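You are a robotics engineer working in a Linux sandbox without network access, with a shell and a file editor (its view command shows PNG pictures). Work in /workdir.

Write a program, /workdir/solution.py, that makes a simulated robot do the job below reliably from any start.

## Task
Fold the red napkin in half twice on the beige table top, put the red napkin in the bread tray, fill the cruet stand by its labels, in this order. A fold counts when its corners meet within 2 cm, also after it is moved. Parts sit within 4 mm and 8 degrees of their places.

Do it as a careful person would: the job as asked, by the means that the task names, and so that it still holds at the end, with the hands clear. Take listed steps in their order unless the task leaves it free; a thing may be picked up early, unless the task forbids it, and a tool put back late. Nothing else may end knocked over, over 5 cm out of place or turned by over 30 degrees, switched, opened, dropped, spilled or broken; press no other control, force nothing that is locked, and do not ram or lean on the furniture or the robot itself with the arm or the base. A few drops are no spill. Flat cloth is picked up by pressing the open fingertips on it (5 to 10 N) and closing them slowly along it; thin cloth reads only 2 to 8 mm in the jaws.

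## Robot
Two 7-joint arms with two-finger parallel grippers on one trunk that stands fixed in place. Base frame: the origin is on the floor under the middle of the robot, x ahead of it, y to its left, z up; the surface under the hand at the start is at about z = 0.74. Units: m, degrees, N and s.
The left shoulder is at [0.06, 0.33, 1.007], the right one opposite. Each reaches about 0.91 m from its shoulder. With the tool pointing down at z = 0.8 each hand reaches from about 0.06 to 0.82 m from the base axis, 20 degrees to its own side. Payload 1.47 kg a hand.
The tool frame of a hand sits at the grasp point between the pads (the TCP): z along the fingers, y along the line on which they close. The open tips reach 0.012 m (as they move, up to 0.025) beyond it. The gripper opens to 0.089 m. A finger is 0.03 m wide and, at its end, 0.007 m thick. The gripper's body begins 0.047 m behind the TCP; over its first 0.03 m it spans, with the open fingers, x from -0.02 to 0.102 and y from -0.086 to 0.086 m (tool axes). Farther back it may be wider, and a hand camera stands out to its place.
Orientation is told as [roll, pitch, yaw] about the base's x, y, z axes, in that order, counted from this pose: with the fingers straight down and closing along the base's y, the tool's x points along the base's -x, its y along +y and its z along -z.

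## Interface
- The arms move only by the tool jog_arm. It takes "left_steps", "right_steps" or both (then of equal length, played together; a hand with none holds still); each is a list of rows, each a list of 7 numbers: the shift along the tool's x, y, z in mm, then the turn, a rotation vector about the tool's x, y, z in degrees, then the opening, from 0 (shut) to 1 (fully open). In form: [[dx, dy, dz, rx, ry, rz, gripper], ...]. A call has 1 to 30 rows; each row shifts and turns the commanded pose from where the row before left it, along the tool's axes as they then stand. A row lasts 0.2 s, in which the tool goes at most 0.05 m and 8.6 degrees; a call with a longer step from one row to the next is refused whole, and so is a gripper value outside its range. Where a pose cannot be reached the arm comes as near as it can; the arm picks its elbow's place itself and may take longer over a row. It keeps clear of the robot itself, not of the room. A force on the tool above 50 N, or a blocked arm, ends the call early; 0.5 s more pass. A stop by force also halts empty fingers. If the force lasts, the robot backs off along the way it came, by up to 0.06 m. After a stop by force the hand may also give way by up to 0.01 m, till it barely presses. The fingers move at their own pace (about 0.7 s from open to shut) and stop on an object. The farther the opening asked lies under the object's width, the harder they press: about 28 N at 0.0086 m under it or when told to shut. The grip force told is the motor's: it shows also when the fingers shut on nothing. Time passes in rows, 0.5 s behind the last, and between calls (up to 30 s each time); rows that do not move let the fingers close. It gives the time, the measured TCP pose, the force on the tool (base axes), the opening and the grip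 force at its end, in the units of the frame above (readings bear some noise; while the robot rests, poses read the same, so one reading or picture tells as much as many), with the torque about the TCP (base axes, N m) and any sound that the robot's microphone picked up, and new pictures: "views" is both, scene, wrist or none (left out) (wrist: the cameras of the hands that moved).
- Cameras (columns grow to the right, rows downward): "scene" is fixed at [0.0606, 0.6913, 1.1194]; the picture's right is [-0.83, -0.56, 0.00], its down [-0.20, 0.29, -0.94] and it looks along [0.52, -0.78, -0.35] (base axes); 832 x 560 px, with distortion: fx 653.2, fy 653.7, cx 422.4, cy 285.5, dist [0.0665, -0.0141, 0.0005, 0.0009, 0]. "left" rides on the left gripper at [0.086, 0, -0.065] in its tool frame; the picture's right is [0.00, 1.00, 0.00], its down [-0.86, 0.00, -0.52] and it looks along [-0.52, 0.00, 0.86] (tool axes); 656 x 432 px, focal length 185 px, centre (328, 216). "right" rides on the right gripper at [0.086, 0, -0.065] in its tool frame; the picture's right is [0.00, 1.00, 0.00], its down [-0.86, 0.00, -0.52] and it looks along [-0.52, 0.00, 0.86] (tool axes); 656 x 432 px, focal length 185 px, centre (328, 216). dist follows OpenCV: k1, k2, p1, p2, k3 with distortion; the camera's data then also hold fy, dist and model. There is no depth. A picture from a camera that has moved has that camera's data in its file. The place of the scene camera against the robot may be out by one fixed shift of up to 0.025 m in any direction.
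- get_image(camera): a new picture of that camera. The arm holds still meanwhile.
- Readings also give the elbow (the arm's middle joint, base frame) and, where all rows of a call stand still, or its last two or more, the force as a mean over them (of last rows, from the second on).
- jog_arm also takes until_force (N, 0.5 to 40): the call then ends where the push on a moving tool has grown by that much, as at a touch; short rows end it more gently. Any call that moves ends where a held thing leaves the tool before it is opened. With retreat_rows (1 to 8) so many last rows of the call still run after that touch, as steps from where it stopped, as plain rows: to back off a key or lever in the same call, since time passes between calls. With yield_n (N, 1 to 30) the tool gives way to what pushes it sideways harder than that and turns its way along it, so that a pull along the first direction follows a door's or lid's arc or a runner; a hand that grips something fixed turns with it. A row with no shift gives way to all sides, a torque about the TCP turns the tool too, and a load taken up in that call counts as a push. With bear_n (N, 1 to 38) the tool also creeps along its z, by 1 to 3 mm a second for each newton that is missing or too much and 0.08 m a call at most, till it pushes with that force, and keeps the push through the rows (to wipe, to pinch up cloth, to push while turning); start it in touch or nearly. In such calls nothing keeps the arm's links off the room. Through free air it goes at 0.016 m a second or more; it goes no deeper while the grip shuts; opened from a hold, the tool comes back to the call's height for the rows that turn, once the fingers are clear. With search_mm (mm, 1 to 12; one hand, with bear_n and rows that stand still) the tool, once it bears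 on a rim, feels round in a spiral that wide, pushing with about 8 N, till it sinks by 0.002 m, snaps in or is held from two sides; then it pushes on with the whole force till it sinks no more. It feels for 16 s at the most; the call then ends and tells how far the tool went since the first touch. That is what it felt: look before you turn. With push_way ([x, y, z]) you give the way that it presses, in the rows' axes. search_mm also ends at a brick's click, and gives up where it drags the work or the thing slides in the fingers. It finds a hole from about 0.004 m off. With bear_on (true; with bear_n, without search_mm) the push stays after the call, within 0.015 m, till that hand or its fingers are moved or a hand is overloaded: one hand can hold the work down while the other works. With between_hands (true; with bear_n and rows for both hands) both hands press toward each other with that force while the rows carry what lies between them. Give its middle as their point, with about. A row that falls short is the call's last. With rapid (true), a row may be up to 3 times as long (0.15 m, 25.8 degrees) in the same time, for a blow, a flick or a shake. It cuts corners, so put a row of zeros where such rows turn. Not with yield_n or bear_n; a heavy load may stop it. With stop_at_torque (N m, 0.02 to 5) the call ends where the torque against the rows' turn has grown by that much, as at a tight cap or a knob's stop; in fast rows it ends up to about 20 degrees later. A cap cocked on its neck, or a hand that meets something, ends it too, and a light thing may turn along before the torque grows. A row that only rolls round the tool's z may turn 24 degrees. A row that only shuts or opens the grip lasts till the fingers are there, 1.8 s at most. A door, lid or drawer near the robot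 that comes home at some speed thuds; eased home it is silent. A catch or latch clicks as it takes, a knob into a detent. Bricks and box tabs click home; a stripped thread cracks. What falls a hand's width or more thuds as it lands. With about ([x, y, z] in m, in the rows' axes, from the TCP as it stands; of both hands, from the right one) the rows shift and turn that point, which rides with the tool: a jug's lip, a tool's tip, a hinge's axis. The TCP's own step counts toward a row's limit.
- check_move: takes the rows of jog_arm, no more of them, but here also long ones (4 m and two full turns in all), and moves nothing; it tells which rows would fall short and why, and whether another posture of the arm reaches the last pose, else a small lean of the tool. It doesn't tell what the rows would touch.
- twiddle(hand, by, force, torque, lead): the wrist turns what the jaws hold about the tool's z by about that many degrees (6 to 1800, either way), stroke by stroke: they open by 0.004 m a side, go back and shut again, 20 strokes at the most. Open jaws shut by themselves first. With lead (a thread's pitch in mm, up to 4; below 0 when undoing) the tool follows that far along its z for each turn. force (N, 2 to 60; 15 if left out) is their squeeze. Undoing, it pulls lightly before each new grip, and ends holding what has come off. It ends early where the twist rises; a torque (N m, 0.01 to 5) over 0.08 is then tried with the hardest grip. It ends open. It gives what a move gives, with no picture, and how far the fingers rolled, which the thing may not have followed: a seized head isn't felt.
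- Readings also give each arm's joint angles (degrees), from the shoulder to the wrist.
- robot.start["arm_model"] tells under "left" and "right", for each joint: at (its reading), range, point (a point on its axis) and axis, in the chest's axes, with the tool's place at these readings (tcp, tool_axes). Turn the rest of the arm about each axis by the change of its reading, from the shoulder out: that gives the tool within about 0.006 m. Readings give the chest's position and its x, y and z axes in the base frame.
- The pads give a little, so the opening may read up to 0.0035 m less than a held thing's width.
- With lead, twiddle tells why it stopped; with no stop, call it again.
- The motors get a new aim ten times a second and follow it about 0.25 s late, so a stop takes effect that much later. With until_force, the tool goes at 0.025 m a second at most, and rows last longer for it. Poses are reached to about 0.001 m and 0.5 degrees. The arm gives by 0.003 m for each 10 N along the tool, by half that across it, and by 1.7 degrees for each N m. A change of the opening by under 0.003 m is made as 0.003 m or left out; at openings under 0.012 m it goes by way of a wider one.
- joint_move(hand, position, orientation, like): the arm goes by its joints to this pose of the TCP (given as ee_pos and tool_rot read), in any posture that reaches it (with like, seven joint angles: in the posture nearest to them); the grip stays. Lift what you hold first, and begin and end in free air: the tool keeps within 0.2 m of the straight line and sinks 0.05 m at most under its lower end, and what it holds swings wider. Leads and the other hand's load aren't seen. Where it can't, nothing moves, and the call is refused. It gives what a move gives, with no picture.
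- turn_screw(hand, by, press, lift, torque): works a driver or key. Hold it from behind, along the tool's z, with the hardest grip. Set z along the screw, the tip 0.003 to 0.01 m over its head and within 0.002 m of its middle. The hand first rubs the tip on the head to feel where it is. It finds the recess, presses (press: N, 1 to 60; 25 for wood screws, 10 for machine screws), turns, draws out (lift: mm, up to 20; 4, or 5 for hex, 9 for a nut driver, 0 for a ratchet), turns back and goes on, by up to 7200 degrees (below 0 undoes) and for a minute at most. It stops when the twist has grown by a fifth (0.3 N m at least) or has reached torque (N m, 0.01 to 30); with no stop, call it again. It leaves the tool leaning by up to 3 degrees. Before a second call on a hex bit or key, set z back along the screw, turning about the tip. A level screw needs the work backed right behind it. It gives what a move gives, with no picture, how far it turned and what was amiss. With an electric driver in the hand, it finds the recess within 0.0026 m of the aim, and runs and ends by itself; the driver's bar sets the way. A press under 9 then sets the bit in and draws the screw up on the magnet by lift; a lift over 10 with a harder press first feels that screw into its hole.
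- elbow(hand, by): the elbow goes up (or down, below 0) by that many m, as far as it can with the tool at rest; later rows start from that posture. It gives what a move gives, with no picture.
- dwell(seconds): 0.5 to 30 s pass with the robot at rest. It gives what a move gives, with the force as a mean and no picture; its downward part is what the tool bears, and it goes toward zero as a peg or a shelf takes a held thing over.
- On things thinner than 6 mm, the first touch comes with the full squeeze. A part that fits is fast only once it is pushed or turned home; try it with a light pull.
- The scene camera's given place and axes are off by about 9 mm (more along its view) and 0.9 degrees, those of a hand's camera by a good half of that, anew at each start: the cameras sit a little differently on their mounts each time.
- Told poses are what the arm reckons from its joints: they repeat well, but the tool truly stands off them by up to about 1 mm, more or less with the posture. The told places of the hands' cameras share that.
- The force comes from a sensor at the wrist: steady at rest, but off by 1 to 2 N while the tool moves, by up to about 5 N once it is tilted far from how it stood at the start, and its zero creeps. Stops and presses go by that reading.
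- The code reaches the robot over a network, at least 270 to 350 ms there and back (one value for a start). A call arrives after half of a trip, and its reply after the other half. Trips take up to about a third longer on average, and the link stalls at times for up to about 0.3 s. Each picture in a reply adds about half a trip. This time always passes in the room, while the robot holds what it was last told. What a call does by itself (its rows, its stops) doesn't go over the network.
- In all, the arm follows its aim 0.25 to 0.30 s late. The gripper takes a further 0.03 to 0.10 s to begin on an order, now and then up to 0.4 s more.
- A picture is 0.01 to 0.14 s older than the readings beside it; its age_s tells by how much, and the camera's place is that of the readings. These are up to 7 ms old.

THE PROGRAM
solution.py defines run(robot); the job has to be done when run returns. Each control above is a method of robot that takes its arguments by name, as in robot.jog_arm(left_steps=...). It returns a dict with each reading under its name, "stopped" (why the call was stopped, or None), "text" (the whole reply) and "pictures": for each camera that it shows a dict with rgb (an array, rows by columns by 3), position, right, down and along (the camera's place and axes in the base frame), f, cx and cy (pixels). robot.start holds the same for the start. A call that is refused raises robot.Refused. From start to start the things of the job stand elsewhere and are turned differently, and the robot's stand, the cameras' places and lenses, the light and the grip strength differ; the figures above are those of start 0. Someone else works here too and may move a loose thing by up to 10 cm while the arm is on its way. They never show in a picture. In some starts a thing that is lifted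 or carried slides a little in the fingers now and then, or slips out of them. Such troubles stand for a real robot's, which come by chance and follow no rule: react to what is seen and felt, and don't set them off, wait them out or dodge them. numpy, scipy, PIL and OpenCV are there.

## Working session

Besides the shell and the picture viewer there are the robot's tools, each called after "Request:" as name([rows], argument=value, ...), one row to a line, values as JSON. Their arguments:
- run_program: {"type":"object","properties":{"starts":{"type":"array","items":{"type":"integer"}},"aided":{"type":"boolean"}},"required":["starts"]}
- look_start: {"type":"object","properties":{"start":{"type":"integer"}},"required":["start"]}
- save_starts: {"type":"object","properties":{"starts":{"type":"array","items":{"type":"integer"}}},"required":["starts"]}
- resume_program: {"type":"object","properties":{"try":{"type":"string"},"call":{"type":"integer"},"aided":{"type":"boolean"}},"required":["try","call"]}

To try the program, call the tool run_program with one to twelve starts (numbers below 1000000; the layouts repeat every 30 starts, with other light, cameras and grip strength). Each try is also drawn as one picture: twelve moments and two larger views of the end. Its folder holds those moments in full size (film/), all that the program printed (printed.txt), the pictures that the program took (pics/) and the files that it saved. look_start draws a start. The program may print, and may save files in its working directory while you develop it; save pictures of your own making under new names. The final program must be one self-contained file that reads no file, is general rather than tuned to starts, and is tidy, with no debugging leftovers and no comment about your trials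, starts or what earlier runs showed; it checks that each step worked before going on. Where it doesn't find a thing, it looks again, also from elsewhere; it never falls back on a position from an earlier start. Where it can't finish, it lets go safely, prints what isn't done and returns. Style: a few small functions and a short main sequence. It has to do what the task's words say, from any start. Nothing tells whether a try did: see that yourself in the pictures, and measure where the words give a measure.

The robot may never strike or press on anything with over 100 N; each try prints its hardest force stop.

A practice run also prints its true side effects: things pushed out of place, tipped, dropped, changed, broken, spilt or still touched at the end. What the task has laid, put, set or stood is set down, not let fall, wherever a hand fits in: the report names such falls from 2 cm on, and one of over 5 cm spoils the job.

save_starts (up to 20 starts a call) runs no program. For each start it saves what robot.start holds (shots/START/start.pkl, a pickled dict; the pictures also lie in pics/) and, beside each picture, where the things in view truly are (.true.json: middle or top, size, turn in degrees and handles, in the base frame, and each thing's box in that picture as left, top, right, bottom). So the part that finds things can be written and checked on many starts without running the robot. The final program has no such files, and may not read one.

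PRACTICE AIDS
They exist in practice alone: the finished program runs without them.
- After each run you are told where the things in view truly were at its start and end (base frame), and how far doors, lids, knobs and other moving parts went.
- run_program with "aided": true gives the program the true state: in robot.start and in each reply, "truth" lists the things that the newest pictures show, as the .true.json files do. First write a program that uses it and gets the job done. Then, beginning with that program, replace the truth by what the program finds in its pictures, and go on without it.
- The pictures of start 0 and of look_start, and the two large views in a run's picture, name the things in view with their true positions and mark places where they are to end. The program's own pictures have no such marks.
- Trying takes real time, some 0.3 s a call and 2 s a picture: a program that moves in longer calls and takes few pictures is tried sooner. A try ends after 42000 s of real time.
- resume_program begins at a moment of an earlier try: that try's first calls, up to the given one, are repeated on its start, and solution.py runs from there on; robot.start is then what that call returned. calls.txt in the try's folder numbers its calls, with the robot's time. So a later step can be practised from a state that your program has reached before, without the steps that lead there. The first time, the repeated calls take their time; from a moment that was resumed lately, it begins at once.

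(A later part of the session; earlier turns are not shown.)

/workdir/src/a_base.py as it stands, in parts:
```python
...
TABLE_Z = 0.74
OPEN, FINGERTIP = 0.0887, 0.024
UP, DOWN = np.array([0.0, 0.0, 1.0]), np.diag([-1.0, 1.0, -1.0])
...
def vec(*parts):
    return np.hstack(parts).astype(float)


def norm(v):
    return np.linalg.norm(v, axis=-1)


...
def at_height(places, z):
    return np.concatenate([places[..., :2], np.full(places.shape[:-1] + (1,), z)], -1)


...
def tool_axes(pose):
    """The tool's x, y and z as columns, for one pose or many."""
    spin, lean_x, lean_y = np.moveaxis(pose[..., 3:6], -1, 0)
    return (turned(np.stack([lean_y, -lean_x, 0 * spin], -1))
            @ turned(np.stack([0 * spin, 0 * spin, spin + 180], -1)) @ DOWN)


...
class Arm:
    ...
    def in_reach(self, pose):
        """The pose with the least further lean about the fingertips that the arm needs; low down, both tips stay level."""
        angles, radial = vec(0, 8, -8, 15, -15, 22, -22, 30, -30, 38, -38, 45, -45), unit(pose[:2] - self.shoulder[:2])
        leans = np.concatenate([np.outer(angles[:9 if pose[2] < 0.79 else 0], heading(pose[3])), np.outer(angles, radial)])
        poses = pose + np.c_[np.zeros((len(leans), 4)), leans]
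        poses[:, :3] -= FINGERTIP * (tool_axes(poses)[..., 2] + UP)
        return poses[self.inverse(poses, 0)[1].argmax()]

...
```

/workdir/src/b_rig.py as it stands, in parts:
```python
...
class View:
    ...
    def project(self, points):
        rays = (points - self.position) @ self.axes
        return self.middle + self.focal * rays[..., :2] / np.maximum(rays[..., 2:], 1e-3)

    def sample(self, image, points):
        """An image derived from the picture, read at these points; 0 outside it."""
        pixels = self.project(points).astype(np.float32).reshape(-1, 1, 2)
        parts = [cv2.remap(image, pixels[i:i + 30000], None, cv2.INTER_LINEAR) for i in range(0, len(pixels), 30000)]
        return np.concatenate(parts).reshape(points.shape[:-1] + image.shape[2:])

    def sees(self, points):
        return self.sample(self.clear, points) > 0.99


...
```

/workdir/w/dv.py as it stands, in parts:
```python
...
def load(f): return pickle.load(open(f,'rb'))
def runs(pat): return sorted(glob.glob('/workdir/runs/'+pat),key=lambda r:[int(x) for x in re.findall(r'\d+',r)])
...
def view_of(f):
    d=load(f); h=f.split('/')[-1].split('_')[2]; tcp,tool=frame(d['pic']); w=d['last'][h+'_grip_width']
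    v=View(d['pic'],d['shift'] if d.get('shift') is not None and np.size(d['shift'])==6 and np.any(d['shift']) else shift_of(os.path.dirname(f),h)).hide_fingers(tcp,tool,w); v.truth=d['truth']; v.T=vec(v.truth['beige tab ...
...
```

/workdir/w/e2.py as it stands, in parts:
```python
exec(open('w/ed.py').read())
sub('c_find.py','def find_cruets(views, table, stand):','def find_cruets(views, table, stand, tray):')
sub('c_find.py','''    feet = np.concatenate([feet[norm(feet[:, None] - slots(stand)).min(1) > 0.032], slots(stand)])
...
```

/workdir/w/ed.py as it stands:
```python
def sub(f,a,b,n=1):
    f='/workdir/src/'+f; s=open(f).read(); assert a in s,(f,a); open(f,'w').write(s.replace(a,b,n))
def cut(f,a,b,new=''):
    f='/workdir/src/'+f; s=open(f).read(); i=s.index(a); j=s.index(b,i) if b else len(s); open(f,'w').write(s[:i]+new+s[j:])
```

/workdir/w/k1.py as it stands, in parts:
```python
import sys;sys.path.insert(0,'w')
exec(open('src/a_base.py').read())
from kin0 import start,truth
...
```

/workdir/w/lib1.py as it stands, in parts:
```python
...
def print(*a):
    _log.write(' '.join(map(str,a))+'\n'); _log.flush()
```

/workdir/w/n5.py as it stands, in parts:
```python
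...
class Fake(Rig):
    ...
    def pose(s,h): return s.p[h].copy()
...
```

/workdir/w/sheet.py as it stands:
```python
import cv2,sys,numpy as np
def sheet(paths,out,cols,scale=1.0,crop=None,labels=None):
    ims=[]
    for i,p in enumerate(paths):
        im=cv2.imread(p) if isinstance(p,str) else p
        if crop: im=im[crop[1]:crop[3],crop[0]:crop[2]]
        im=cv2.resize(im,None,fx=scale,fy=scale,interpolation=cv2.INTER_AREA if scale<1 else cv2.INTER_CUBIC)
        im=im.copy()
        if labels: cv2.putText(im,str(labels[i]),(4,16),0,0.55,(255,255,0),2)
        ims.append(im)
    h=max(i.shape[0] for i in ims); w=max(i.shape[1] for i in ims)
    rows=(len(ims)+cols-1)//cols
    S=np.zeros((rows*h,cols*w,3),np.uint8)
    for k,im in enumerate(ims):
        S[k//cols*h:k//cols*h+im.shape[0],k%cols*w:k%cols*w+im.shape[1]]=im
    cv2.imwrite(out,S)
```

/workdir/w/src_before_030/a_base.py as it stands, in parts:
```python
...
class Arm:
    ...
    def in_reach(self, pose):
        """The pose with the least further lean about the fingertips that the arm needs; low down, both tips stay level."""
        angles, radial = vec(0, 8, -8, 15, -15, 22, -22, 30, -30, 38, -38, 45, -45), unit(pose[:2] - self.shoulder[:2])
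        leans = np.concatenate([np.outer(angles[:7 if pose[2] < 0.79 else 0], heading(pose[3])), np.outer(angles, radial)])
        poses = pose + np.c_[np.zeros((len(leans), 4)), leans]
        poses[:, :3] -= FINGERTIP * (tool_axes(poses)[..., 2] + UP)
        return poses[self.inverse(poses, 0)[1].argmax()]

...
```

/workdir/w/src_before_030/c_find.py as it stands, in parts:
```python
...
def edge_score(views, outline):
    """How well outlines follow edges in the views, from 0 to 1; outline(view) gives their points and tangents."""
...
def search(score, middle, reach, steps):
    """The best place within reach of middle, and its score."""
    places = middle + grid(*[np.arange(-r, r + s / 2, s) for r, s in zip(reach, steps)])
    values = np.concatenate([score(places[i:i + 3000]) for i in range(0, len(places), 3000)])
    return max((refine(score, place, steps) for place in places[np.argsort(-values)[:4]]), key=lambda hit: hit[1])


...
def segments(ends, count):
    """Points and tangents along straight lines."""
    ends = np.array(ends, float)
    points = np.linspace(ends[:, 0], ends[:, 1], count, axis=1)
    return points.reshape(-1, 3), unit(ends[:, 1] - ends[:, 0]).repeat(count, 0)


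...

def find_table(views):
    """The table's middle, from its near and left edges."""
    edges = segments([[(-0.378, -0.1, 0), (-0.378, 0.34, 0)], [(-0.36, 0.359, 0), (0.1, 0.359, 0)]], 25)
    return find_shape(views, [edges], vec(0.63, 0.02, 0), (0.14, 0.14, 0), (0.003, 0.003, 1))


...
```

```bash
cd /workdir; cat src/e_cruets.py w/x4.py
```

```text
# ---------------------------------------------------------------- the scene

class Scene:
    """Where things were last seen: the stand and the tray as (x, y, turn), the cruets by their feet."""

    def __init__(self, views, table):
        self.table, self.spread = table, spread_place(table)
        for reach in (0.03, 0.12):
            self.stand, stand_fit = find_stand(views, vec(table + (0.05, 0.03), 0), (reach, reach, 8))
            if stand_fit > 0.42:
                break
        self.tray, tray_fit = find_tray(views, vec(table + (-0.19, -0.15), 0), (0.1, 0.12, 45))
        self.tray[2] = wrap(self.tray[2], 0, 90)
        self.rings, self.cruets = read_labels(views, self.stand), find_cruets(views, table, self.stand, self.tray)
        self.cloth = cloth_box(views, table)
        self.sure = stand_fit > 0.35 and tray_fit > 0.4
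        log('SCENE', self.stand, round(stand_fit, 2), self.tray, round(tray_fit, 2), list(map(int, self.rings.values()))); compare(self)

    def slot(self, name):
        return slots(self.stand)[self.rings[name]]

    def waiting(self):
        """The cruets that are not in their rings."""
        return [name for name in CRUETS if name not in self.cruets or norm(self.cruets[name] - self.slot(name)) > 0.02]

    def obstacles(self, *but):
        things = {name: box(foot, (0.004, 0.004, CRUETS[name] - 0.01), rounding=0.013) for name, foot in self.cruets.items()}
        things["rings"] = box(vec(self.stand[:2], TABLE_Z), (0.022, 0.122, RING_TOP), (0, 0, self.stand[2]))
        things["plate"] = box(slots(self.stand, -0.009, 0)[2], (0.034, 0.128, 0.004), (0, 0, self.stand[2]))
        things["tray"] = tray_box(self.tray)
        return furniture(self.table) + [thing for name, thing in things.items() if name not in but]


def find_bearings(rig):
    """Calibrate both hands' cameras and find the table."""
    first = {hand: rig.robot.start["pictures"][hand] for hand in HANDS}
    for y in (0.22, 0.3, 0.14):
        rig.travel("left", vec(0.4, y, 1.1, 90, 0, 0))
        rig.mounts["left"] = calibrate([first["left"], rig.picture("left")], rig.pose("left")[:3], rig.tool("left"))
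        table, fit = find_table([rig.look("left")])
        log('TABLE', table, round(fit, 2), TRUTH.get('beige table top', {}).get('top'))
        if fit > 0.4:
            break
    else:
        raise Failed("the table is not in sight")
    rig.table = table[:2]
    rig.travel("right", vec(rig.table + (-0.07, 0), 1.0, -90, 0, 0))
    rig.mounts["right"] = calibrate([first["right"], rig.picture("right")], rig.pose("right")[:3], rig.tool("right"))


def survey(rig):
    """Look the table over with both hands, and again from elsewhere if something is not found."""
    views = []
    rig.robot.tag = f'survey{rig.robot.calls}'
    for x, stations in ((-0.07, [(0.25, 0), (0.12, -0.1), (0, -0.19)]), (-0.17, [(0.05, -0.15), (0.25, 0.03)])):
        for station in stations:
            poses = {hand: arm.in_reach(vec(rig.table + (x, y), 1.0, 90 * arm.sign, 0, 0))
                     for (hand, arm), y in zip(rig.arms.items(), station)}
            if not views:
                rig.travel_both(poses)
            rig.move({hand: dict(to=poses[hand], opening=OPEN) for hand in HANDS})
            views += [rig.look(hand).balance(rig.table) for hand in HANDS]
        scene = Scene(views, rig.table)
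        if scene.sure and len(scene.cruets) == len(CRUETS):
            break
    if not scene.sure:
        raise Failed("the cruet stand or the bread tray is not in sight")
    return scene


# ---------------------------------------------------------------- moving cruets

GRIP_HEIGHT, LOOK_Z, TRAVEL_Z, WIDE, LOOSE = 0.047, 0.87, 0.93, 0.046, 0.040
Carry = namedtuple("Carry", "merit name hand tilt posture pick_spin place_spin")


def hold_pose(foot, spin, tilt):
    """Hand poses that hold an upright cruet with its foot at this point."""
    spin = np.asarray(spin)[..., None]
    pose = np.concatenate([foot + 0 * spin, spin, tilt * heading(spin[..., 0])], -1)
    pose[..., :3] += GRIP_HEIGHT * UP - 0.008 * tool_axes(pose)[..., 2]
    return pose


def holds_at(arm, foot, tilt, opening, boxes):
    """Spins for holding a cruet there, and by spin and elbow swing their merits and the postures above."""
    offsets, swings = np.arange(-135, 136, 15), [0] if arm.sign > 0 else [0, -20, -40]
    spins, (offset, swing) = bearing(foot[:2] - arm.shoulder[:2]) + offsets, grid(offsets, swings).T
    poses = hold_pose(foot, spins.repeat(len(swings)), tilt)
    (low, low_ok), (high, high_ok) = (arm.inverse(poses + rise * np.eye(6)[2], swing) for rise in (0, TRAVEL_Z - poses[0, 2]))
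    room = arm.clearance(np.linspace(low, high, 4).reshape(-1, 7), opening, boxes).reshape(4, -1).min(0)
    merit = np.minimum(room, 0.015) - 1e-4 * abs(tilt) - 1e-5 * np.abs(offset) - 3e-5 * np.abs(swing)
    return spins, np.where(low_ok & high_ok, merit, -1).reshape(len(spins), -1), high.reshape(len(spins), -1, 7)


def plan_carry(rig, scene, name, source, target):
    """The roomiest way for one hand to take a cruet from source to target."""
    plans, boxes = [Carry(-1, name, *[None] * 5)], scene.obstacles(name, "rings", "plate")
    for (hand, arm), tilt in itertools.product(rig.arms.items(), (0, 15, 28, 40)):
        if norm(np.array([source, target])[:, :2] - arm.shoulder[:2]).max() < 0.73 + 0.004 * tilt and max(plan.merit for plan in plans) < 0.014 - 1e-4 * tilt:
            pick_spins, pick, postures = holds_at(arm, source, tilt, WIDE, boxes)
            place_spins, place, _ = holds_at(arm, target, tilt, LOOSE, boxes)
            turn = np.abs(pick_spins[:, None] - place_spins)[..., None]
            merits = (0.9 * np.minimum(pick[:, None], place) + 0.1 * np.maximum(pick[:, None], place)
                      - 1e-5 * turn - 5e-4 * np.maximum(turn * tilt / 40 - 70, 0))
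            i, j, swing = np.unravel_index(merits.argmax(), merits.shape)
            plans.append(Carry(merits.max(), name, hand, tilt, postures[i, swing], pick_spins[i], place_spins[j]))
    return max(plans, key=lambda plan: plan.merit)


def plan_parking(rig, scene, name, near, suits):
    """A plan and a target for moving a cruet to a free place that suits, as near to a point as may be."""
    spots = at_height(scene.table + grid(np.arange(-0.335, 0.09, 0.02), np.arange(-0.32, 0.33, 0.02)), TABLE_Z)
    spots = spots[suits(spots)]
    liking = np.minimum(distance_to(spots + 0.015 * UP, scene.obstacles(name) + scene.cloth), 0.055) - 0.04 * norm(spots - near)
    options = []
    while len(options) < 6 and not any(plan.merit > 0.005 for plan, _ in options):
        spot = spots[liking.argmax()]
        options.append((plan_carry(rig, scene, name, scene.cruets[name], spot), spot))
        liking[norm(spots - spot) < 0.05] = -1
    return max(options, key=lambda option: option[0].merit)


def low_way(arm, scene, plan, source, target, spins):
    """Hand poses that carry a cruet from source to target, round or just over what stands between."""
    share, lifts = np.linspace(0, 1, 14)[:, None], vec(0.016, 0.042, 0.055, 0.085, 0.115)
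    bends = at_height(grid(*[np.arange(-0.6, 0.61, 0.15)] * 2), 0)[:, None]
    tracks = source + share * (target - source) + share * (1 - share) * bends
    feet = tracks + lifts[:, None, None, None] * UP
    poses = hold_pose(feet, np.linspace(*spins, 14) + 0 * feet[..., 0], plan.tilt)
    boxes = scene.obstacles(plan.name) + scene.cloth
    room = np.minimum(room_for(*hand_balls(poses[..., :3], tool_axes(poses), 0.032), boxes),
                      room_for(feet[..., None, :] + np.outer((0.01, 0.04), UP), 0.019, boxes))
    level = maximum_filter1d(np.argmax((room > 0.006) | (lifts == lifts[-1])[:, None, None], 0), 3)
    off_table = (np.abs(tracks - vec(scene.table, TABLE_Z)) > (0.35, 0.34, 1)).any((1, 2))
    cost = (norm(np.diff(tracks, axis=1)) * (0.02 + lifts[level[:, 1:]])).sum(1) + off_table
    ways = [poses[level[k], k, range(14)] for k in np.argsort(cost)[:20]] + [poses[-1, len(bends) // 2]]
    for way in ways:
        joints, reached = arm.inverse(way, plan.posture[2])
        if reached.all() and arm.clearance(joints, 0.032, furniture(scene.table)).min() > 0:
            break
    log('  way', (way[:, 2] - TABLE_Z - GRIP_HEIGHT).round(2))
    return way


def holding(rig, hand):
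    return 0.026 < rig.width(hand) < 0.036


def pick_up(rig, scene, plan):
    """Take a close look at a cruet and grip it; returns its foot, or None if it is not there."""
    hand, foot = plan.hand, scene.cruets[plan.name]
    rig.go_to(hand, plan.posture)
    rig.move({hand: dict(to=hold_pose(foot, plan.pick_spin, plan.tilt), z=LOOK_Z, opening=OPEN)})
    rig.robot.tag = plan.name + '-low'
    view = rig.look(hand)
    place, fit = search(lambda places: cap_fit(view, at_height(places, foot[2]), CRUETS[plan.name]),
                        foot[:2], (0.01, 0.01), vec(0.002, 0.002))
    log('  low', round(fit, 2), err(plan.name, place))
    if fit < 0.7:
        return None
    foot = at_height(place, foot[2])
    pose = hold_pose(foot, plan.pick_spin, plan.tilt)
    if (rig.move({hand: [dict(to=pose[:2], opening=WIDE, rows=2), dict(z=foot[2] + CRUETS[plan.name] + 0.02, rows=2)]})
            or rig.move({hand: dict(to=pose)}, until_force=4)):
        return None
    rig.move({hand: dict(opening=0)})
    return foot if holding(rig, hand) else None


def set_down(rig, hand, pose, in_ring):
    """Lower the held cruet until it stands, feeling for the ring's mouth if it lands on the rim."""
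    rig.move({hand: dict(to=pose, by=(0, 0, 0.031 if in_ring else 0.012))}, step=0.02)
    rig.move({hand: dict(to=pose, by=(0, 0, -0.008))}, until_force=3, step=0.003)
    log('  down dz', round(rig.pose(hand)[2] - pose[2], 4), rig.width(hand))
    if in_ring and holding(rig, hand) and rig.pose(hand)[2] > pose[2] + 0.012:
        rig.move({hand: dict(rows=3)}, bear_n=6, search_mm=6, push_way=(rig.tool(hand).T @ -UP).tolist())
        log('  SEARCH dz', round(rig.pose(hand)[2] - pose[2], 4))
    return holding(rig, hand) and rig.pose(hand)[2] < pose[2] + 0.012


def look_at_stand(rig, scene, hand):
    """Find the stand anew from close by, with the hand that is to fill it."""
    rig.travel(hand, vec(scene.stand[:2] + (-0.1, 0.04 * rig.arms[hand].sign), 0.9, 0, 12, 0))
    rig.robot.tag = 'stand'
    stand, fit = find_stand([rig.look(hand)], scene.stand, (0.015, 0.015, 6))
    log('  stand', stand, round(fit, 2), err('stand', stand[:2] - 0.009 * heading(stand[2])))
    seated = [name for name in CRUETS if name not in scene.waiting()]
    scene.stand = stand
    scene.cruets.update({name: scene.slot(name) for name in seated})
    return fit > 0.3


def move_cruet(rig, scene, plan, spot=None):
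    """Carry a cruet to a spot on the table, or else into its ring; tells whether it stands there now."""
    log('MOVE', plan.name, plan.hand, plan.tilt, round(plan.merit, 3), 'spins', round(plan.pick_spin), round(plan.place_spin), spot, 't', rig.reading['time'])
    hand, done = plan.hand, False
    rig.rest(other_hand(hand))
    if spot is None and not look_at_stand(rig, scene, hand):
        return False
    target = scene.slot(plan.name) if spot is None else spot
    if (source := pick_up(rig, scene, plan)) is not None:
        way = low_way(rig.arms[hand], scene, plan, source, target, (plan.pick_spin, plan.place_spin))
        if not rig.move({hand: [dict(to=pose) for pose in way]}, step=0.03):
            done = set_down(rig, hand, hold_pose(target, plan.place_spin, plan.tilt), spot is None)
        if not done and holding(rig, hand):
            put_back(rig, scene, plan, source)
    rig.move({hand: dict(opening=max(LOOSE, rig.width(hand)))})
    rig.move({hand: [dict(z=LOOK_Z + 0.01, rows=4), dict(z=TRAVEL_Z, opening=OPEN)]})
    scene.cruets[plan.name] = target
    peek(rig, plan.name + '-done', hand); log('  END', done, err(plan.name, target))
    return done


def put_back(rig, scene, plan, source):
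    """Return the held cruet to where it came from."""
    pose = hold_pose(source, plan.pick_spin, plan.tilt)
    log('  PUT BACK')
    here = rig.pose(plan.hand)
    way = hold_pose(np.linspace(at_height(here, TABLE_Z), source, 8) + 0.12 * UP, np.linspace(here[3], pose[3], 8), plan.tilt)
    rig.move({plan.hand: [dict(to=stop) for stop in way]}, step=0.03)
    set_down(rig, plan.hand, pose, source[2] > TABLE_Z + 0.002)


def out_of_the_way(scene, name, feet):
    """Whether a cruet there leaves room for working the napkin."""
    zone = box(vec(scene.table + (-0.17, 0.16), TABLE_Z), (0.2, 0.2, 1))
    return distance_to(feet, [zone]) > (0.03 if CRUETS[name] == SHORT else 0.08)


def make_room(rig, scene):
    """Set aside the cruets that stand where the napkin is to be folded."""
    for _ in range(8):
        options = [plan_parking(rig, scene, name, foot, lambda spots: out_of_the_way(scene, name, spots + (-0.003, 0.025, 0)))
                   for name, foot in scene.cruets.items() if not out_of_the_way(scene, name, foot)]
        plan, spot = max(options, key=lambda option: option[0].merit, default=(None, None))
        if plan is None or plan.merit < -0.004:
            break
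        if not move_cruet(rig, scene, plan, spot):
            scene = survey(rig)
    return scene


def next_carry(rig, scene, relayed):
    """The next cruet to move, the short ones first; one that no hand can bring to its ring goes to a spot in front."""
    options, front = [], vec(scene.stand[:2] - (0.15, 0), TABLE_Z)
    for name in sorted((name for name in scene.waiting() if name in scene.cruets), key=CRUETS.get):
        options.append((plan_carry(rig, scene, name, scene.cruets[name], scene.slot(name)), None))
        if options[-1][0].merit < 0 and name not in relayed:
            options.append(plan_parking(rig, scene, name, front, lambda spots: spots[:, 0] < scene.stand[0] - 0.08))
        if options[-1][0].merit > 0:
            break
    plan, spot = max(options, key=lambda option: option[0].merit, default=(None, None))
    if plan is None or plan.merit < -0.025:
        raise Failed("out of sight or reach: " + ", ".join(scene.waiting()))
    return plan, spot


def fill_stand(rig):
    """Put each cruet in the ring with its label, and check the stand with a last survey."""
    scene, relayed, setbacks = survey(rig), [], 0
    while scene.waiting():
        if setbacks > 6:
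            raise Failed("not in the stand: " + ", ".join(scene.waiting()))
        plan, spot = next_carry(rig, scene, relayed)
        done = move_cruet(rig, scene, plan, spot)
        if done and spot is not None:
            relayed.append(plan.name)
        if not done or not scene.waiting():
            scene, setbacks = survey(rig), setbacks + 1
def corner_work(rig,sc,holds,hh,hem,along,nip):
    ch=other_hand(hh); arm=rig.arms[hh]; c=rig.pose(ch)[:2]; diag=unit(hem+along)
    let_go(rig,[hh],opening=.03)
    spin=wrap(bearing(diag),90*arm.sign)
    def P(at,z,lean=0): return arm.in_reach(vec(at,z,spin,lean*diag))
    def find(tag):
        rig.move({hh:dict(to=P(c+.2*diag,.86),opening=OPEN)}); rig.robot.tag=tag; v=rig.look(hh); rig.picture('scene'); nap(tag)
        return Napkin([v],c+.1*diag).corner(diag)
    tip=find('freed'); diag=unit(tip-c)
    if touch_down(rig,{hh:P(c+.12*diag,PINCH_Z+.003,-8)},.02):
        rig.move({hh:[dict(rows=4),dict(by=vec(tip+.012*diag-rig.pose(hh)[:2],0))]},step=.012,bear_n=3); say(rig,hh,'iron')
        rig.move({hh:dict(by=(0,0,.04))})
    tip=find('ironed')
    for k in (0,1) if nip else ():
        if touch_down(rig,{hh:P(tip-.02*diag,PINCH_Z)},.065):
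            rig.move({hh:[dict(rows=5),dict(opening=0,rows=9)]},bear_n=5); peek(rig,'nipping',hh)
            if k: rig.move({hh:[dict(opening=max(rig.width(hh)+.003,.005),by=(0,0,.004),rows=5),dict(by=vec(.05*diag,0),rows=6)]})
            let_go(rig,[hh],opening=.03)
        tip=find('nipped%d'%k)
    let_go(rig,[ch],opening=.03)
def second_fold(rig,sc,napkin,hem,opening,nip):
    along = heading(wrap(bearing(hem) + 90, 0, 180))
    near, far = napkin.corner(hem - along), napkin.corner(hem + along)
    along = unit(far - near); hem=left_of(along)*np.sign(left_of(along)@hem); hh=HANDS[int(hem[1]<0)]
    ends = napkin.crossings((near + far) / 2, left_of(along))
    poses, line, holds = edge_holds(rig, ends, 0, bearing(along) + 90, 0.019, (0, 8) if hem[1] > 0 else (-5, 5))
    log('MID',hh,near,far,ends.round(3).tolist(),{h:p.round(3).tolist() for h,p in poses.items()})
    if not pinch(rig,poses,STILL,10,opening): return None
    rig.robot.tag='mid'; he=hem_ends(rig,hh,(near+far)/2,hem); rig.picture(other_hand(hh)); rig.picture('scene'); nap('mid')
    shrink=norm(far-near)-norm(he[0]-he[1]); log('SHRINK',round(shrink,3),(he-rig.pose(hh)[:2])@np.array([along,hem]).T)
    if shrink<.45*opening:
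        rig.move({h:dict(z=PINCH_Z+.004) for h in HANDS}); let_go(rig,HANDS,along,opening); return None
    end=sc.table+FOLD_AT-.075*along; length=.16-opening/2
    global hoist
    plain=hoist
    def shaking(rig,holds,lines,place,z):
        plain(rig,holds,lines,place,z)
        rig.move({h:[dict(by=vec(s*.045*along,0)) for s in (-1,1,-1,1,-1,1)]+[dict(rows=4)] for h in HANDS},step=.049); peek(rig,'shaken','scene')
    for tag,wide in (('A',0),('B',.006),('D',.003)):
        hoist=shaking if tag=='D' else plain
        lay_doubled(rig,widened(holds,wide),end,line,length); peek(rig,'lay'+tag,'left','right','scene')
        if not holds_cloth(rig,HANDS): break
    hoist=plain
    corner_work(rig,sc,holds,hh,hem,along,nip)
    return along
def cloth(rig,sc,k):
    gather(rig,sc.spread)
    for _ in range(2):
        hem=first_fold(rig,sc,spread(rig,sc))
        if hem is not None: break
    else: return False
    n=look(rig,sc,'F1')
    if n.area>.62: return False
    for _ in range(2):
        op=second_fold(rig,sc,n,hem,(.04,.055)[k%2],k%3>0); n=look(rig,sc,'F2')
        if op is not None: break
    else: return False
    ok=put_in_tray(rig,sc,n,op,(.024,.008)[k//2%2])
    rig.move({'left':dict(to=vec(sc.tray[:2]+(0,.03),.95,0,0,0),opening=OPEN)}); peek(rig,'tray','left','scene')
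    return True
ORDER=[643,650,635,652,647,630,631,633,639,641,655,632]
def run(robot):
    rig=devrig(robot); spy=rig.robot; done=False
    try:
        spy.tag='cal'; find_bearings(rig)
        sc=make_room(rig,survey(rig)); log('ROOM t',rig.reading['time'])
        done=cloth(rig,sc,ORDER.index(START))
    except Exception: log(traceback.format_exc())
    if not done and time.time()-_t0<4500:
        try:
            rig.move({h:dict(opening=OPEN,z=1.0) for h in HANDS}); fill_stand(rig); log('FILLED t',rig.reading['time'])
        except Exception: log(traceback.format_exc())
```

```bash
cd /workdir; cat w/ed.py w/dv.py mk.sh; cat w/n5.py; cat w/n6.py; cat w/sum.py; cat w/g1.py; ls runs | tail -30
```

```text
def sub(f,a,b,n=1):
    f='/workdir/src/'+f; s=open(f).read(); assert a in s,(f,a); open(f,'w').write(s.replace(a,b,n))
def cut(f,a,b,new=''):
    f='/workdir/src/'+f; s=open(f).read(); i=s.index(a); j=s.index(b,i) if b else len(s); open(f,'w').write(s[:i]+new+s[j:])
import sys,glob,pickle,re,time;sys.path.insert(0,'/workdir/w')
import os
SRC=[f for f in sorted(glob.glob('/workdir/src/[a-h]_*.py'))]
exec(''.join(open(f).read() for f in SRC))
from sheet import sheet
np.set_printoptions(precision=3,suppress=True,linewidth=200)
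NM=dict(salt='salt cellar',pepper='pepper pot',oil='oil cruet',vinegar='vinegar cruet',herbs='herb shaker')
C0=np.array([.086,0,-.065]); _a=np.radians(31.1); A0=np.array([[0,1,0],[-np.cos(_a),0,-np.sin(_a)],[-np.sin(_a),0,np.cos(_a)]]).T
def load(f): return pickle.load(open(f,'rb'))
def runs(pat): return sorted(glob.glob('/workdir/runs/'+pat),key=lambda r:[int(x) for x in re.findall(r'\d+',r)])
def frame(pic):
    v=View(pic); tool=v.axes@A0.T; return v.position-tool@C0,tool
def shift_of(run,h):
    f=f'{run}/mount_{h}.npy'
    if not os.path.exists(f):
        pics=[d['pic'] for d in map(load,sorted(glob.glob(f'{run}/shot_*_{h}_*.pkl'))[:12]) if d['last'][h+'_grip_width']>.088][:6]
        np.save(f,calibrate(pics,*frame(pics[-1])))
    return np.load(f)
def view_of(f):
    d=load(f); h=f.split('/')[-1].split('_')[2]; tcp,tool=frame(d['pic']); w=d['last'][h+'_grip_width']
    v=View(d['pic'],d['shift'] if d.get('shift') is not None and np.size(d['shift'])==6 and np.any(d['shift']) else shift_of(os.path.dirname(f),h)).hide_fingers(tcp,tool,w); v.truth=d['truth']; v.T=vec(v.truth['beige table top']['top'][:2]); 'survey' in f and v.balance(v.T); v.last=d['last']; v.hand=h; v.tcp=tcp; v.tool=tool; v.name=f.split('start')[-1].replace('/shot','')[:-4]; return v
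def views(run,pat): return [view_of(f) for f in sorted(glob.glob(f'{run}/shot_{pat}.pkl'))]
def plane(v,o,u,w,nu,nw):
    """image with rows along w, cols along u"""
    P=o+np.arange(nw)[:,None,None]*vec(w)+np.arange(nu)[None,:,None]*vec(u); return v.sample(v.rgb,P)[...,::-1].clip(0,255).astype(np.uint8).copy()
def log(*a):
    if os.environ.get('V'): print(*a)
#!/bin/sh
cd /workdir; cat src/[a-h]_*.py src/dev.py w/$1.py > solution.py; python3 -c "import solution" && wc -l solution.py
# dry run of the cloth steps with a kinematic stand-in
__name__='x'; exec(open('w/n6.py').read())
def log(*a): pass
peek=nap=say=log; START=0; ROUNDS=1
class Fake(Rig):
    calls=0
    def __init__(s,st):
        s.arms={h:Arm(st,h) for h in HANDS}; s.opening=dict.fromkeys(HANDS,OPEN); s.p={}; s.scene=None; s.bad=[]; s.robot=s; s.w=.05
    def pose(s,h): return s.p[h].copy()
    def rest(s,h): s.p[h]=vec(.141,-.283,1.3,-60,0,0)
    def width(s,h): return s.w
    def travel(s,h,p): s.p[h]=p
    def look(s,h): return None
    picture=look
    def move(s,ways,step=.04,**o):
        ways={h:w if isinstance(w,list) else [w] for h,w in ways.items()}
        for pts in itertools.zip_longest(*ways.values(),fillvalue={}):
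            a=dict(s.p)
            if 'opening' in pts[0]: s.w=max(pts[0]['opening'],.004)
            for h,p in zip(ways,pts): s.p[h]=waypoint(vec(s.p[h],0),p)[:6]
            for f in (.5,1):
                P={h:a[h]+f*(s.p[h]-a[h]) for h in HANDS}
                for h in ways:
                    arm=s.arms[h]; q,ok=arm.inverse(P[h][None],0); c=arm.clearance(q,.04,furniture(s.scene.table))[0]
                    e=norm(arm.forward(q)[0][0]-P[h][:3]); c2=room_for(*hand_balls(P[h][:3],tool_axes(P[h]),min(s.w,.088)),s.scene.obstacles())
                    if (not ok[0] and (e>.004 or q[0,3]<22)) or c<0 or c2<0: s.bad.append((h[0],(P[h]-vec(s.scene.table,0,0,0,0)).round(2).tolist(),'q',q[0,[3,5,6]].round().tolist(),'e%.0f c%.0f %.0f'%(1e3*e,1e3*c,1e3*c2)))
                    if P[h][2]<.772 and f==1 and o.get('bear_n') and abs(tool_axes(P[h])[2,1])>.08: s.bad.append((h[0],'unlevel',P[h].round(2).tolist()))
                (l,r),(rr,_)=(hand_balls(P[h][:3],tool_axes(P[h]),.04) for h in HANDS); g=(norm(l[:,None]-rr)-r[:,None]-r).min()
                if g<.02: s.bad.append(('gap',round(float(g),3),P['left'].round(2).tolist(),P['right'].round(2).tolist()))
Real=Napkin
class Shape(Napkin):
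    def __init__(s,c,a,b,turn):
        k=c+np.array([(-a,-b),(a,-b),(a,b),(-a,b),(-a,-b)])/2@np.array([heading(turn),heading(turn+90)])
        s.outline=np.concatenate([np.linspace(p,q,int(norm(p-q)/.002),endpoint=False) for p,q in zip(k,k[1:])]); s.area=a*b/SIDE**2
if len(sys.argv)>2: exec(open('w/%s.py'%sys.argv[2]).read())
def Napkin(*a): return AFTER
def free_corners(rig,place,way):
    u=unit(rig.p['left'][:2]-rig.p['right'][:2]); h=.161
    return np.array([place+.14*way+h*u,place+.14*way-h*u])
def hem_ends(rig,h,mid,hem): return mid+np.outer((-.14,.14),left_of(hem))
def find_tray(v,m,r): return m,1
seen=set()
for s in eval(sys.argv[1]):
    th=L[s]; st=load(f'shots/{s}/start.pkl'); rig=Fake(st); rig.sc=sc=rig.scene=mk(th); rig.out=[]; T=sc.table; sc.spread=spread_place(T)
    if tuple(T) in seen and len(sys.argv)<4: continue
    seen.add(tuple(T)); make_room(rig,sc)
    def home(): rig.p=lookouts(rig,spread_place(T))
    def rep(t):
        if rig.bad: print('  ',t,len(rig.bad),*rig.bad[0], '...',*(rig.bad[-1] if len(rig.bad)>1 else ()))
        rig.bad=[]
    print(s,T,(sc.tray[:2]-T).round(2))
    sq=Shape(spread_place(T),.322,.322,0); ends=norm(sq.corners()[:,None]-sq.outline).argmin(1)
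    for side in (0,1,3):
        ch,inw=hem_spots(sq,*ends[[side,side-3]],1); plan=plan_pinches(rig,sc,ch); home()
        if plan: shake_out(rig,sc,*plan,inw); rig.move({h:dict(to=p) for h,p in lookouts(rig,spread_place(T)).items()}); rep('H%d'%side)
        else: print('   H%d infeasible'%side)
    home(); hem=first_fold(rig,sc,sq); rep('F1'+'LR'[int(hem[1]<0)])
    half=Shape(T+FOLD_AT,.325,.155,FOLD_LINE); AFTER=Shape(T+FOLD_AT,.15,.155,FOLD_LINE)
    home(); op=second_fold(rig,sc,half,hem,.04,1); rep('F2')
    n=AFTER; AFTER=Shape(sc.tray[:2]-.25*heading(sc.tray[2]-90),.155,.15,sc.tray[2]); home(); put_in_tray(rig,sc,n,op); rep('tray')
# dry run of startup routes, parking and filling
exec(open('w/dv.py').read()); exec(open('w/lay.py').read())
import sys
L=layouts()
def mk(th):
    sc=Scene.__new__(Scene); sc.table=vec(th['beige table top']['top'][:2]); tr=th['bread tray']
    sc.stand=vec(th['cruet stand']['centre'][:2],0)+(.009,0,0); sc.tray=vec(tr['centre'][:2],wrap(tr['yaw'],0,90)); sc.rings=dict(zip(CRUETS,range(5)))
    sc.cruets={n:vec(th[NM[n]]['centre'][:2],TABLE_Z) for n in NM}
    c,s,t=cv2.minAreaRect(np.float32(th['red napkin']['corners'])[:,:2].copy()); sc.cloth=[box(vec(c,TABLE_Z),vec(s,.12)/2,t*UP)]; return sc
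class R: pass
def survey(rig): return rig.sc
def move_cruet(rig,sc,plan,spot=None):
    tg=sc.slot(plan.name) if spot is None else spot
    way=low_way(rig.arms[plan.hand],sc,plan,sc.cruets[plan.name],tg,(plan.pick_spin,plan.place_spin)); lift=way[:,2]-TABLE_Z-GRIP_HEIGHT-.008
    rig.out.append(f"{plan.name[:3]}{plan.hand[0].upper()}{plan.tilt}:{1000*plan.merit:.0f}h{100*lift.max():.0f}"+('' if spot is None else '>%d,%d'%tuple(100*(spot[:2]-sc.table)))); sc.cruets[plan.name]=tg; return True
if __name__=='__main__':
  for s in (eval(sys.argv[1]) if len(sys.argv)>1 else L):
    th=L[s]; st=load(f'shots/{s}/start.pkl'); rig=R(); rig.arms={h:Arm(st,h) for h in HANDS}; rig.sc=mk(th); rig.out=[]; t0=time.time()
    make_room(rig,rig.sc); rig.out.append('|'+str([n for n,f in rig.sc.cruets.items() if not out_of_the_way(rig.sc,n,f)]).strip('[]')); rig.sc.cloth=[]
    try: fill_stand(rig)
    except Failed as e: rig.out.append(str(e))
    print(s,rig.sc.table,' '.join(rig.out),round(time.time()-t0))
import sys,re,glob
for run in sorted(glob.glob('/workdir/runs/'+sys.argv[1]),key=lambda r:[int(x) for x in re.findall(r'\d+',r)]):
    out=[];w=[]
    for l in open(run+'/log.txt'):
        if l.startswith('ROUND'):
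            p=l.split(); out.append(f"\n R{p[1]} #{p[3]} a{p[5]}")
        elif l.startswith('pair'): p=l.split(); out.append(('H' if p[1]=='True' else 'S' if p[1]=='S' else 'T')+('flip' if p[2]=='True' else ''))
        elif l.startswith(('CHEW','VAR')): out.append(l.strip())
        elif ' pinched ' in l and 'NAP' not in l: out.append('w%.0f'%(1e4*float(l.split()[-1])))
        elif 'NAP' in l and 'mm' in l:
            m=[int(x) for x in re.findall(r'\d+',l.split('mm')[1])]; tag=l.split()[1]; tag='' if tag.startswith('[') else tag
            if tag in ('pinched',): continue
            if m[0]>250 and tag in ('','pull'): out.append(f'{tag}[{m[0]} {m[3]} d{m[4]}/{m[5]}]')
            elif m[1]<70 and m[2]>200: out.append(f'{tag}[{m[0]} {m[1]}]')
            elif m[5]<140: out.append(f'{tag}<{m[0]} {m[1]} {m[5]}>')
        elif 'STOP' in l and 'as much as was asked' not in l: out.append('STOP:'+l.split('STOP')[1][10:80].strip())
        elif l.startswith(('SHORT','REFUSED','Failed','solution.Failed')) or 'Error' in l or 'Failed:' in l: out.append(l.strip()[:70])
    print(run.split('/')[-1],' '.join(out).replace('\n ',' |' if len(sys.argv)>2 else '\n '))
# corner vectors in fold-2 axes (along, hem, z) relative to their mean
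import sys,glob,re,numpy as np,ast
np.set_printoptions(precision=0,suppress=True,linewidth=200)
for r in sorted(sum((glob.glob('runs/'+p) for p in sys.argv[1:]),[])):
    L=open(r+'/log.txt').read().split('\n'); k=[i for i,l in enumerate(L) if l.startswith('ROUND F1')]
    if not k: continue
    ax=None; out=[]
    for l in L[k[0]:]:
        m=re.match(r'  NAP (\w*) ?(\[\[.*\]\])',l)
        if not m: continue
        c=np.array(ast.literal_eval(m.group(2)))*1000; d=np.linalg.norm(c[:,None]-c,axis=2)
        if ax is None:
            o=np.argsort(c[:,0]); near=sorted(o[:2],key=lambda i:c[i,2]); far=sorted(o[2:],key=lambda i:c[i,2])
            a=(c[far].mean(0)-c[near].mean(0))*(1,1,0); a/=np.linalg.norm(a); ax=np.array([a,(-a[1],a[0],0),(0,0,1)])
        if d.max()>200: out.append(f'{m.group(1) or "-"}: near{(ax@(c[near[1]]-c[near[0]]))[:2]} far{(ax@(c[far[1]]-c[far[0]]))[:2]}')
        else: out.append(f'{m.group(1) or "-"}({d.max():.0f}): '+' '.join(n+str((c[i]-c[far[0]])@ax.T) for n,i in (('fT',far[1]),('nB',near[0]),('nT',near[1]))))
    print(r[5:]); print(re.sub(r'\. *',' ','\n'.join('   '+x for x in dict.fromkeys(out))))
028_start428
028_start435
028_start439
028_start458
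028_start465
028_start469
029_start600
029_start605
029_start609
029_start612
029_start613
029_start614
029_start617
029_start619
029_start621
029_start624
029_start625
029_start628
030_start630
030_start631
030_start632
030_start633
030_start635
030_start639
030_start641
030_start643
030_start647
030_start650
030_start652
030_start655
```

```bash
cd /workdir; python3 w/g1.py '030*' '029*' | cut -c1-110 | grep -v -E 'lay[ABD]|shaken|freed|ironed|nip' | head -120; cat w/q1.py w/q2.py
```

```text
030_start630
   -: near[-1 -5 ] far[-3 -5 ]
030_start631
   -: near[ 2 13 ] far[-4 -0 ]
   mid: near[-8 9 ] far[-14 3 ]
   -: near[-9 6 ] far[-6 -1 ]
   mid: near[-11 6 ] far[-5 -2 ]
   hang(34): fT[ 4 -5 5 ] nB[-25 5 17 ] nT[-29 -4 2 ]
   hang(25): fT[ 4 -5 4 ] nB[-12 6 19 ] nT[-21 -4 1 ]
   hang(30): fT[ 3 -6 3 ] nB[-12 11 21 ] nT[-20 -4 1 ]
030_start635
   -: near[ -3 -13 ] far[ -2 -13 ]
   mid: near[-1 -8 ] far[ -7 -10 ]
   hang(96): fT[59 18 22 ] nB[-25 -21 0 ] nT[ 6 25 19 ]
   hang(80): fT[39 60 23 ] nB[-14 0 15 ] nT[25 57 16 ]
   hang(74): fT[37 60 22 ] nB[-13 7 15 ] nT[27 61 15 ]
   -(136): fT[ 62 44 -20 ] nB[-60 -11 -2 ] nT[-4 40 2 ]
   slid(150): fT[ 5 88 -1 ] nB[-12 -61 -2 ] nT[-38 9 -1 ]
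   taken(149): fT[ 2 85 -1 ] nB[-12 -63 -2 ] nT[-43 6 -1 ]
   hang(170): fT[-3 88 -1 ] nB[ 13 -51 13 ] nT[-57 -73 3 ]
   laid(188): fT[-64 71 0 ] nB[  11 -101 -12 ] nT[ -43 -102 -12 ]
   tray(185): fT[-69 69 1 ] nB[  9 -97 -6 ] nT[-44 -97 -7 ]
030_start639
   -: near[6 1 ] far[-2 5 ]
   mid: near[10 2 ] far[-2 5 ]
   hang(23): fT[6 5 3 ] nB[-7 8 0 ] nT[-11 13 16 ]
   hang(20): fT[4 7 3 ] nB[ 0 10 1 ] nT[-6 12 15 ]
   hang(19): fT[4 6 3 ] nB[1 9 1 ] nT[-5 11 15 ]
   -(31): fT[ 2 11 2 ] nB[-2 5 -8 ] nT[ -5 5 -27 ]
   slid(25): fT[-9 -1 7 ] nB[ 7 1 -3 ] nT[-11 -10 -16 ]
   taken(24): fT[-8 -1 6 ] nB[ 8 -0 -3 ] nT[-12 -13 -10 ]
   hang(22): fT[-5 3 5 ] nB[ 7 0 -2 ] nT[ -9 -16 1 ]
   laid(23): fT[-7 -1 6 ] nB[7 0 2 ] nT[-11 -14 -5 ]
   tray(23): fT[-7 -1 6 ] nB[ 6 -1 1 ] nT[-11 -15 -5 ]
030_start647
   -: near[-3 6 ] far[ 1 -3 ]
exec(open('w/dv.py').read())
import sys
ims=[];lab=[]
crop=[int(x) for x in sys.argv[3].split(',')] if sys.argv[3]!='-' else None
for pat in sys.argv[4:]:
  for f in sorted(glob.glob('runs/'+pat)):
    im=pickle.load(open(f,'rb'))['pic']['rgb'][...,::-1]; ims.append(im); lab.append(f.split('start')[1].replace('shot_','')[:-4])
sheet(ims,'w/a.jpg',int(sys.argv[1]),float(sys.argv[2]),crop=crop,labels=lab)
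exec(open('w/dv.py').read())
# rectified views with true corners: COLS SCALE run:tag ...
ims=[];lab=[]
for a in sys.argv[3:]:
    r,t=a.split(':'); run=glob.glob('runs/'+r)[0]
    for tt in t.split(','):
        vs=views(run,'*_*t_'+tt)[-2:]
        if not vs: continue
        n=vs[-1].truth['red napkin']; c=np.array(n['own_corners']); T=vec(vs[0].truth['beige table top']['top'][:2]); mid=spread_place(T)
        o=vec(mid+(.22,.22),.742); im=[plane(v,o,(0,-.001,0),(-.001,0,0),440,440) for v in vs]
        im=np.concatenate([im[0][:,:220],im[-1][:,220:]],1).copy()
        im=np.clip(im*1.3,0,255).astype(np.uint8)
        for i,p in enumerate(c): 
            q=(int((o[1]-p[1])*1000),int((o[0]-p[0])*1000)); cv2.circle(im,q,4,(0,255,0),1); cv2.putText(im,'%d'%round((p[2]-.74)*1000),q,0,.5,(255,0,0),1)
        ims.append(im); lab.append(r[-3:]+tt)
sheet(ims,'w/a.jpg',int(sys.argv[1]),float(sys.argv[2]),labels=lab)
```

```bash
cd /workdir; cp -r src src_030; cat > w/e1.py <<'EOF'
exec(open('w/ed.py').read())
sub('a_base.py','angles[:9 if pose[2] < 0.79 else 0]','angles[:7 if pose[2] < 0.79 else 0]')
sub('a_base.py','''        poses[:, :3] -= FINGERTIP * (tool_axes(poses)[..., 2] + UP)
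''','''        tools = tool_axes(poses)
        poses[:, :3] += 0.015 * np.abs(tools[:, 2:, 0]) * UP - FINGERTIP * (tools[..., 2] + UP)
''')
cut('c_find.py','def find_table','def find_tray','''def find_table(view):
    """The table's middle, from its near and left edges, within which the colour is warmer; and how well it fits."""
    points, tangents = segments([[(-0.378, 0.34, 0), (-0.378, -0.1, 0)], [(0.1, 0.359, 0), (-0.36, 0.359, 0)]], 25)

    def score(places):
        edges = at_height(places, TABLE_Z)[:, None] + points
        inner, outer = (edges + side * np.cross(UP, tangents) for side in (0.012, -0.012))
        rise = (view.sample(view.warmth, inner) - view.sample(view.warmth, outer)) * view.sees(inner) * view.sees(outer)
        return edge_score([view], lambda _: (edges, tangents)) + np.tanh(rise / 0.2).mean(1)

    return search(score, vec(0.63, 0.02), (0.14, 0.14), vec(0.003, 0.003))


''')
EOF
python3 w/e1.py; cat > w/t1.py <<'EOF'
exec(open('w/dv.py').read())
out=[]
for r in runs('02[6-9]*')+runs('030*'):
    fs=sorted(glob.glob(r+'/shot_*_left_cal.pkl'))
    for f in fs[:2]:
        d=load(f)
        if 'beige table top' not in d['truth']: continue
        v=view_of(f); p,fit=find_table(v); out.append((r[-3:],round(v.tcp[1],2),int(1000*norm(p-v.T)),round(fit,2)))
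print(len(out)); print(sorted(out,key=lambda o:-o[2])[:8]); print(sorted(out,key=lambda o:o[3])[:12]); print([o for o in out if o[1]>.25])
EOF
python3 w/t1.py | sed 's/np.float64//g'
```

```text
108
[('652', (0.22), 192, (0.77)), ('605', (0.22), 172, (0.73)), ('624', (0.22), 171, (0.82)), ('158', (0.22), 121, (1.0)), ('158', (0.22), 119, (0.95)), ('633', (0.22), 117, (0.93)), ('600', (0.22), 114, (1.02)), ('600', (0.22), 114, (0.98))]
[('605', (0.22), 172, (0.73)), ('652', (0.22), 192, (0.77)), ('652', (0.22), 91, (0.78)), ('624', (0.22), 171, (0.82)), ('605', (0.22), 5, (0.9)), ('624', (0.22), 5, (0.91)), ('633', (0.22), 117, (0.93)), ('158', (0.22), 119, (0.95)), ('600', (0.22), 114, (0.98)), ('158', (0.22), 121, (1.0)), ('600', (0.22), 114, (1.02)), ('165', (0.32), 5, (1.11))]
[('165', (0.32), 5, (1.11)), ('195', (0.32), 0, (1.34)), ('255', (0.32), 3, (1.16)), ('285', (0.32), 1, (1.14)), ('315', (0.32), 1, (1.33)), ('345', (0.32), 4, (1.33)), ('375', (0.32), 2, (1.26)), ('405', (0.32), 1, (1.3)), ('435', (0.32), 3, (1.41)), ('465', (0.32), 4, (1.3))]
```

```bash
cd /workdir; cat > w/t1.py <<'EOF'
exec(open('w/dv.py').read())
out=[];ims=[];lab=[]
for r in runs('02[6-9]*')+runs('030*'):
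    fs=sorted(glob.glob(r+'/shot_*_left_cal.pkl'))
    for f in fs:
        d=load(f)
        if 'beige table top' not in d['truth']: continue
        v=view_of(f); p,fit=find_table(v); e=int(1000*norm(p-v.T)); out.append((r[-3:],f[-16:-13],float(round(v.tcp[1],2)),e,float(round(fit,2))))
        if e>10:
            im=d['pic']['rgb'][...,::-1].copy()
            for q,c in ((p,(0,0,255)),(v.T,(0,255,0))):
                cv2.polylines(im,[v.project(vec(q,.74)+np.array([(-.378,-.1,0),(-.378,.359,0),(.1,.359,0)])).astype(np.int32)],False,c,1)
            ims.append(im); lab.append(str(out[-1])+str(v.T))
print(len(out),len(ims)); print([o for o in out if o[3]>10]); sheet(ims[:9],'w/a.jpg',3,.8,labels=lab[:9])
EOF
python3 w/t1.py
```

```text
108 39
[('139', '005', 0.22, 69, 1.19), ('158', '002', 0.22, 119, 0.95), ('158', '006', 0.22, 121, 1.0), ('169', '002', 0.22, 68, 1.24), ('169', '005', 0.22, 69, 1.19), ('259', '002', 0.22, 69, 1.23), ('259', '005', 0.22, 70, 1.2), ('319', '002', 0.22, 63, 1.25), ('319', '005', 0.22, 64, 1.18), ('349', '006', 0.22, 72, 1.26), ('379', '002', 0.22, 67, 1.22), ('379', '005', 0.22, 68, 1.2), ('469', '006', 0.22, 68, 1.2), ('600', '002', 0.22, 114, 1.02), ('600', '003', 0.22, 114, 0.98), ('605', '002', 0.22, 172, 0.73), ('613', '002', 0.22, 20, 1.55), ('613', '003', 0.22, 21, 1.53), ('614', '002', 0.22, 20, 1.52), ('614', '003', 0.22, 20, 1.31), ('619', '002', 0.22, 68, 1.2), ('624', '003', 0.22, 171, 0.82), ('625', '002', 0.22, 69, 1.17), ('625', '003', 0.22, 70, 1.21), ('628', '002', 0.22, 67, 1.25), ('628', '003', 0.22, 67, 1.21), ('632', '002', 0.22, 68, 1.22), ('632', '003', 0.22, 68, 1.2), ('633', '003', 0.22, 117, 0.93), ('641', '002', 0.22, 69, 1.3), ('641', '003', 0.22, 68, 1.3), ('643', '002', 0.22, 20, 1.33), ('643', '003', 0.22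, 19, 1.25), ('650', '002', 0.22, 20, 1.57), ('650', '003', 0.22, 20, 1.56), ('652', '002', 0.22, 91, 0.78), ('652', '003', 0.22, 192, 0.77), ('655', '002', 0.22, 65, 1.19), ('655', '003', 0.22, 67, 1.17)]
```

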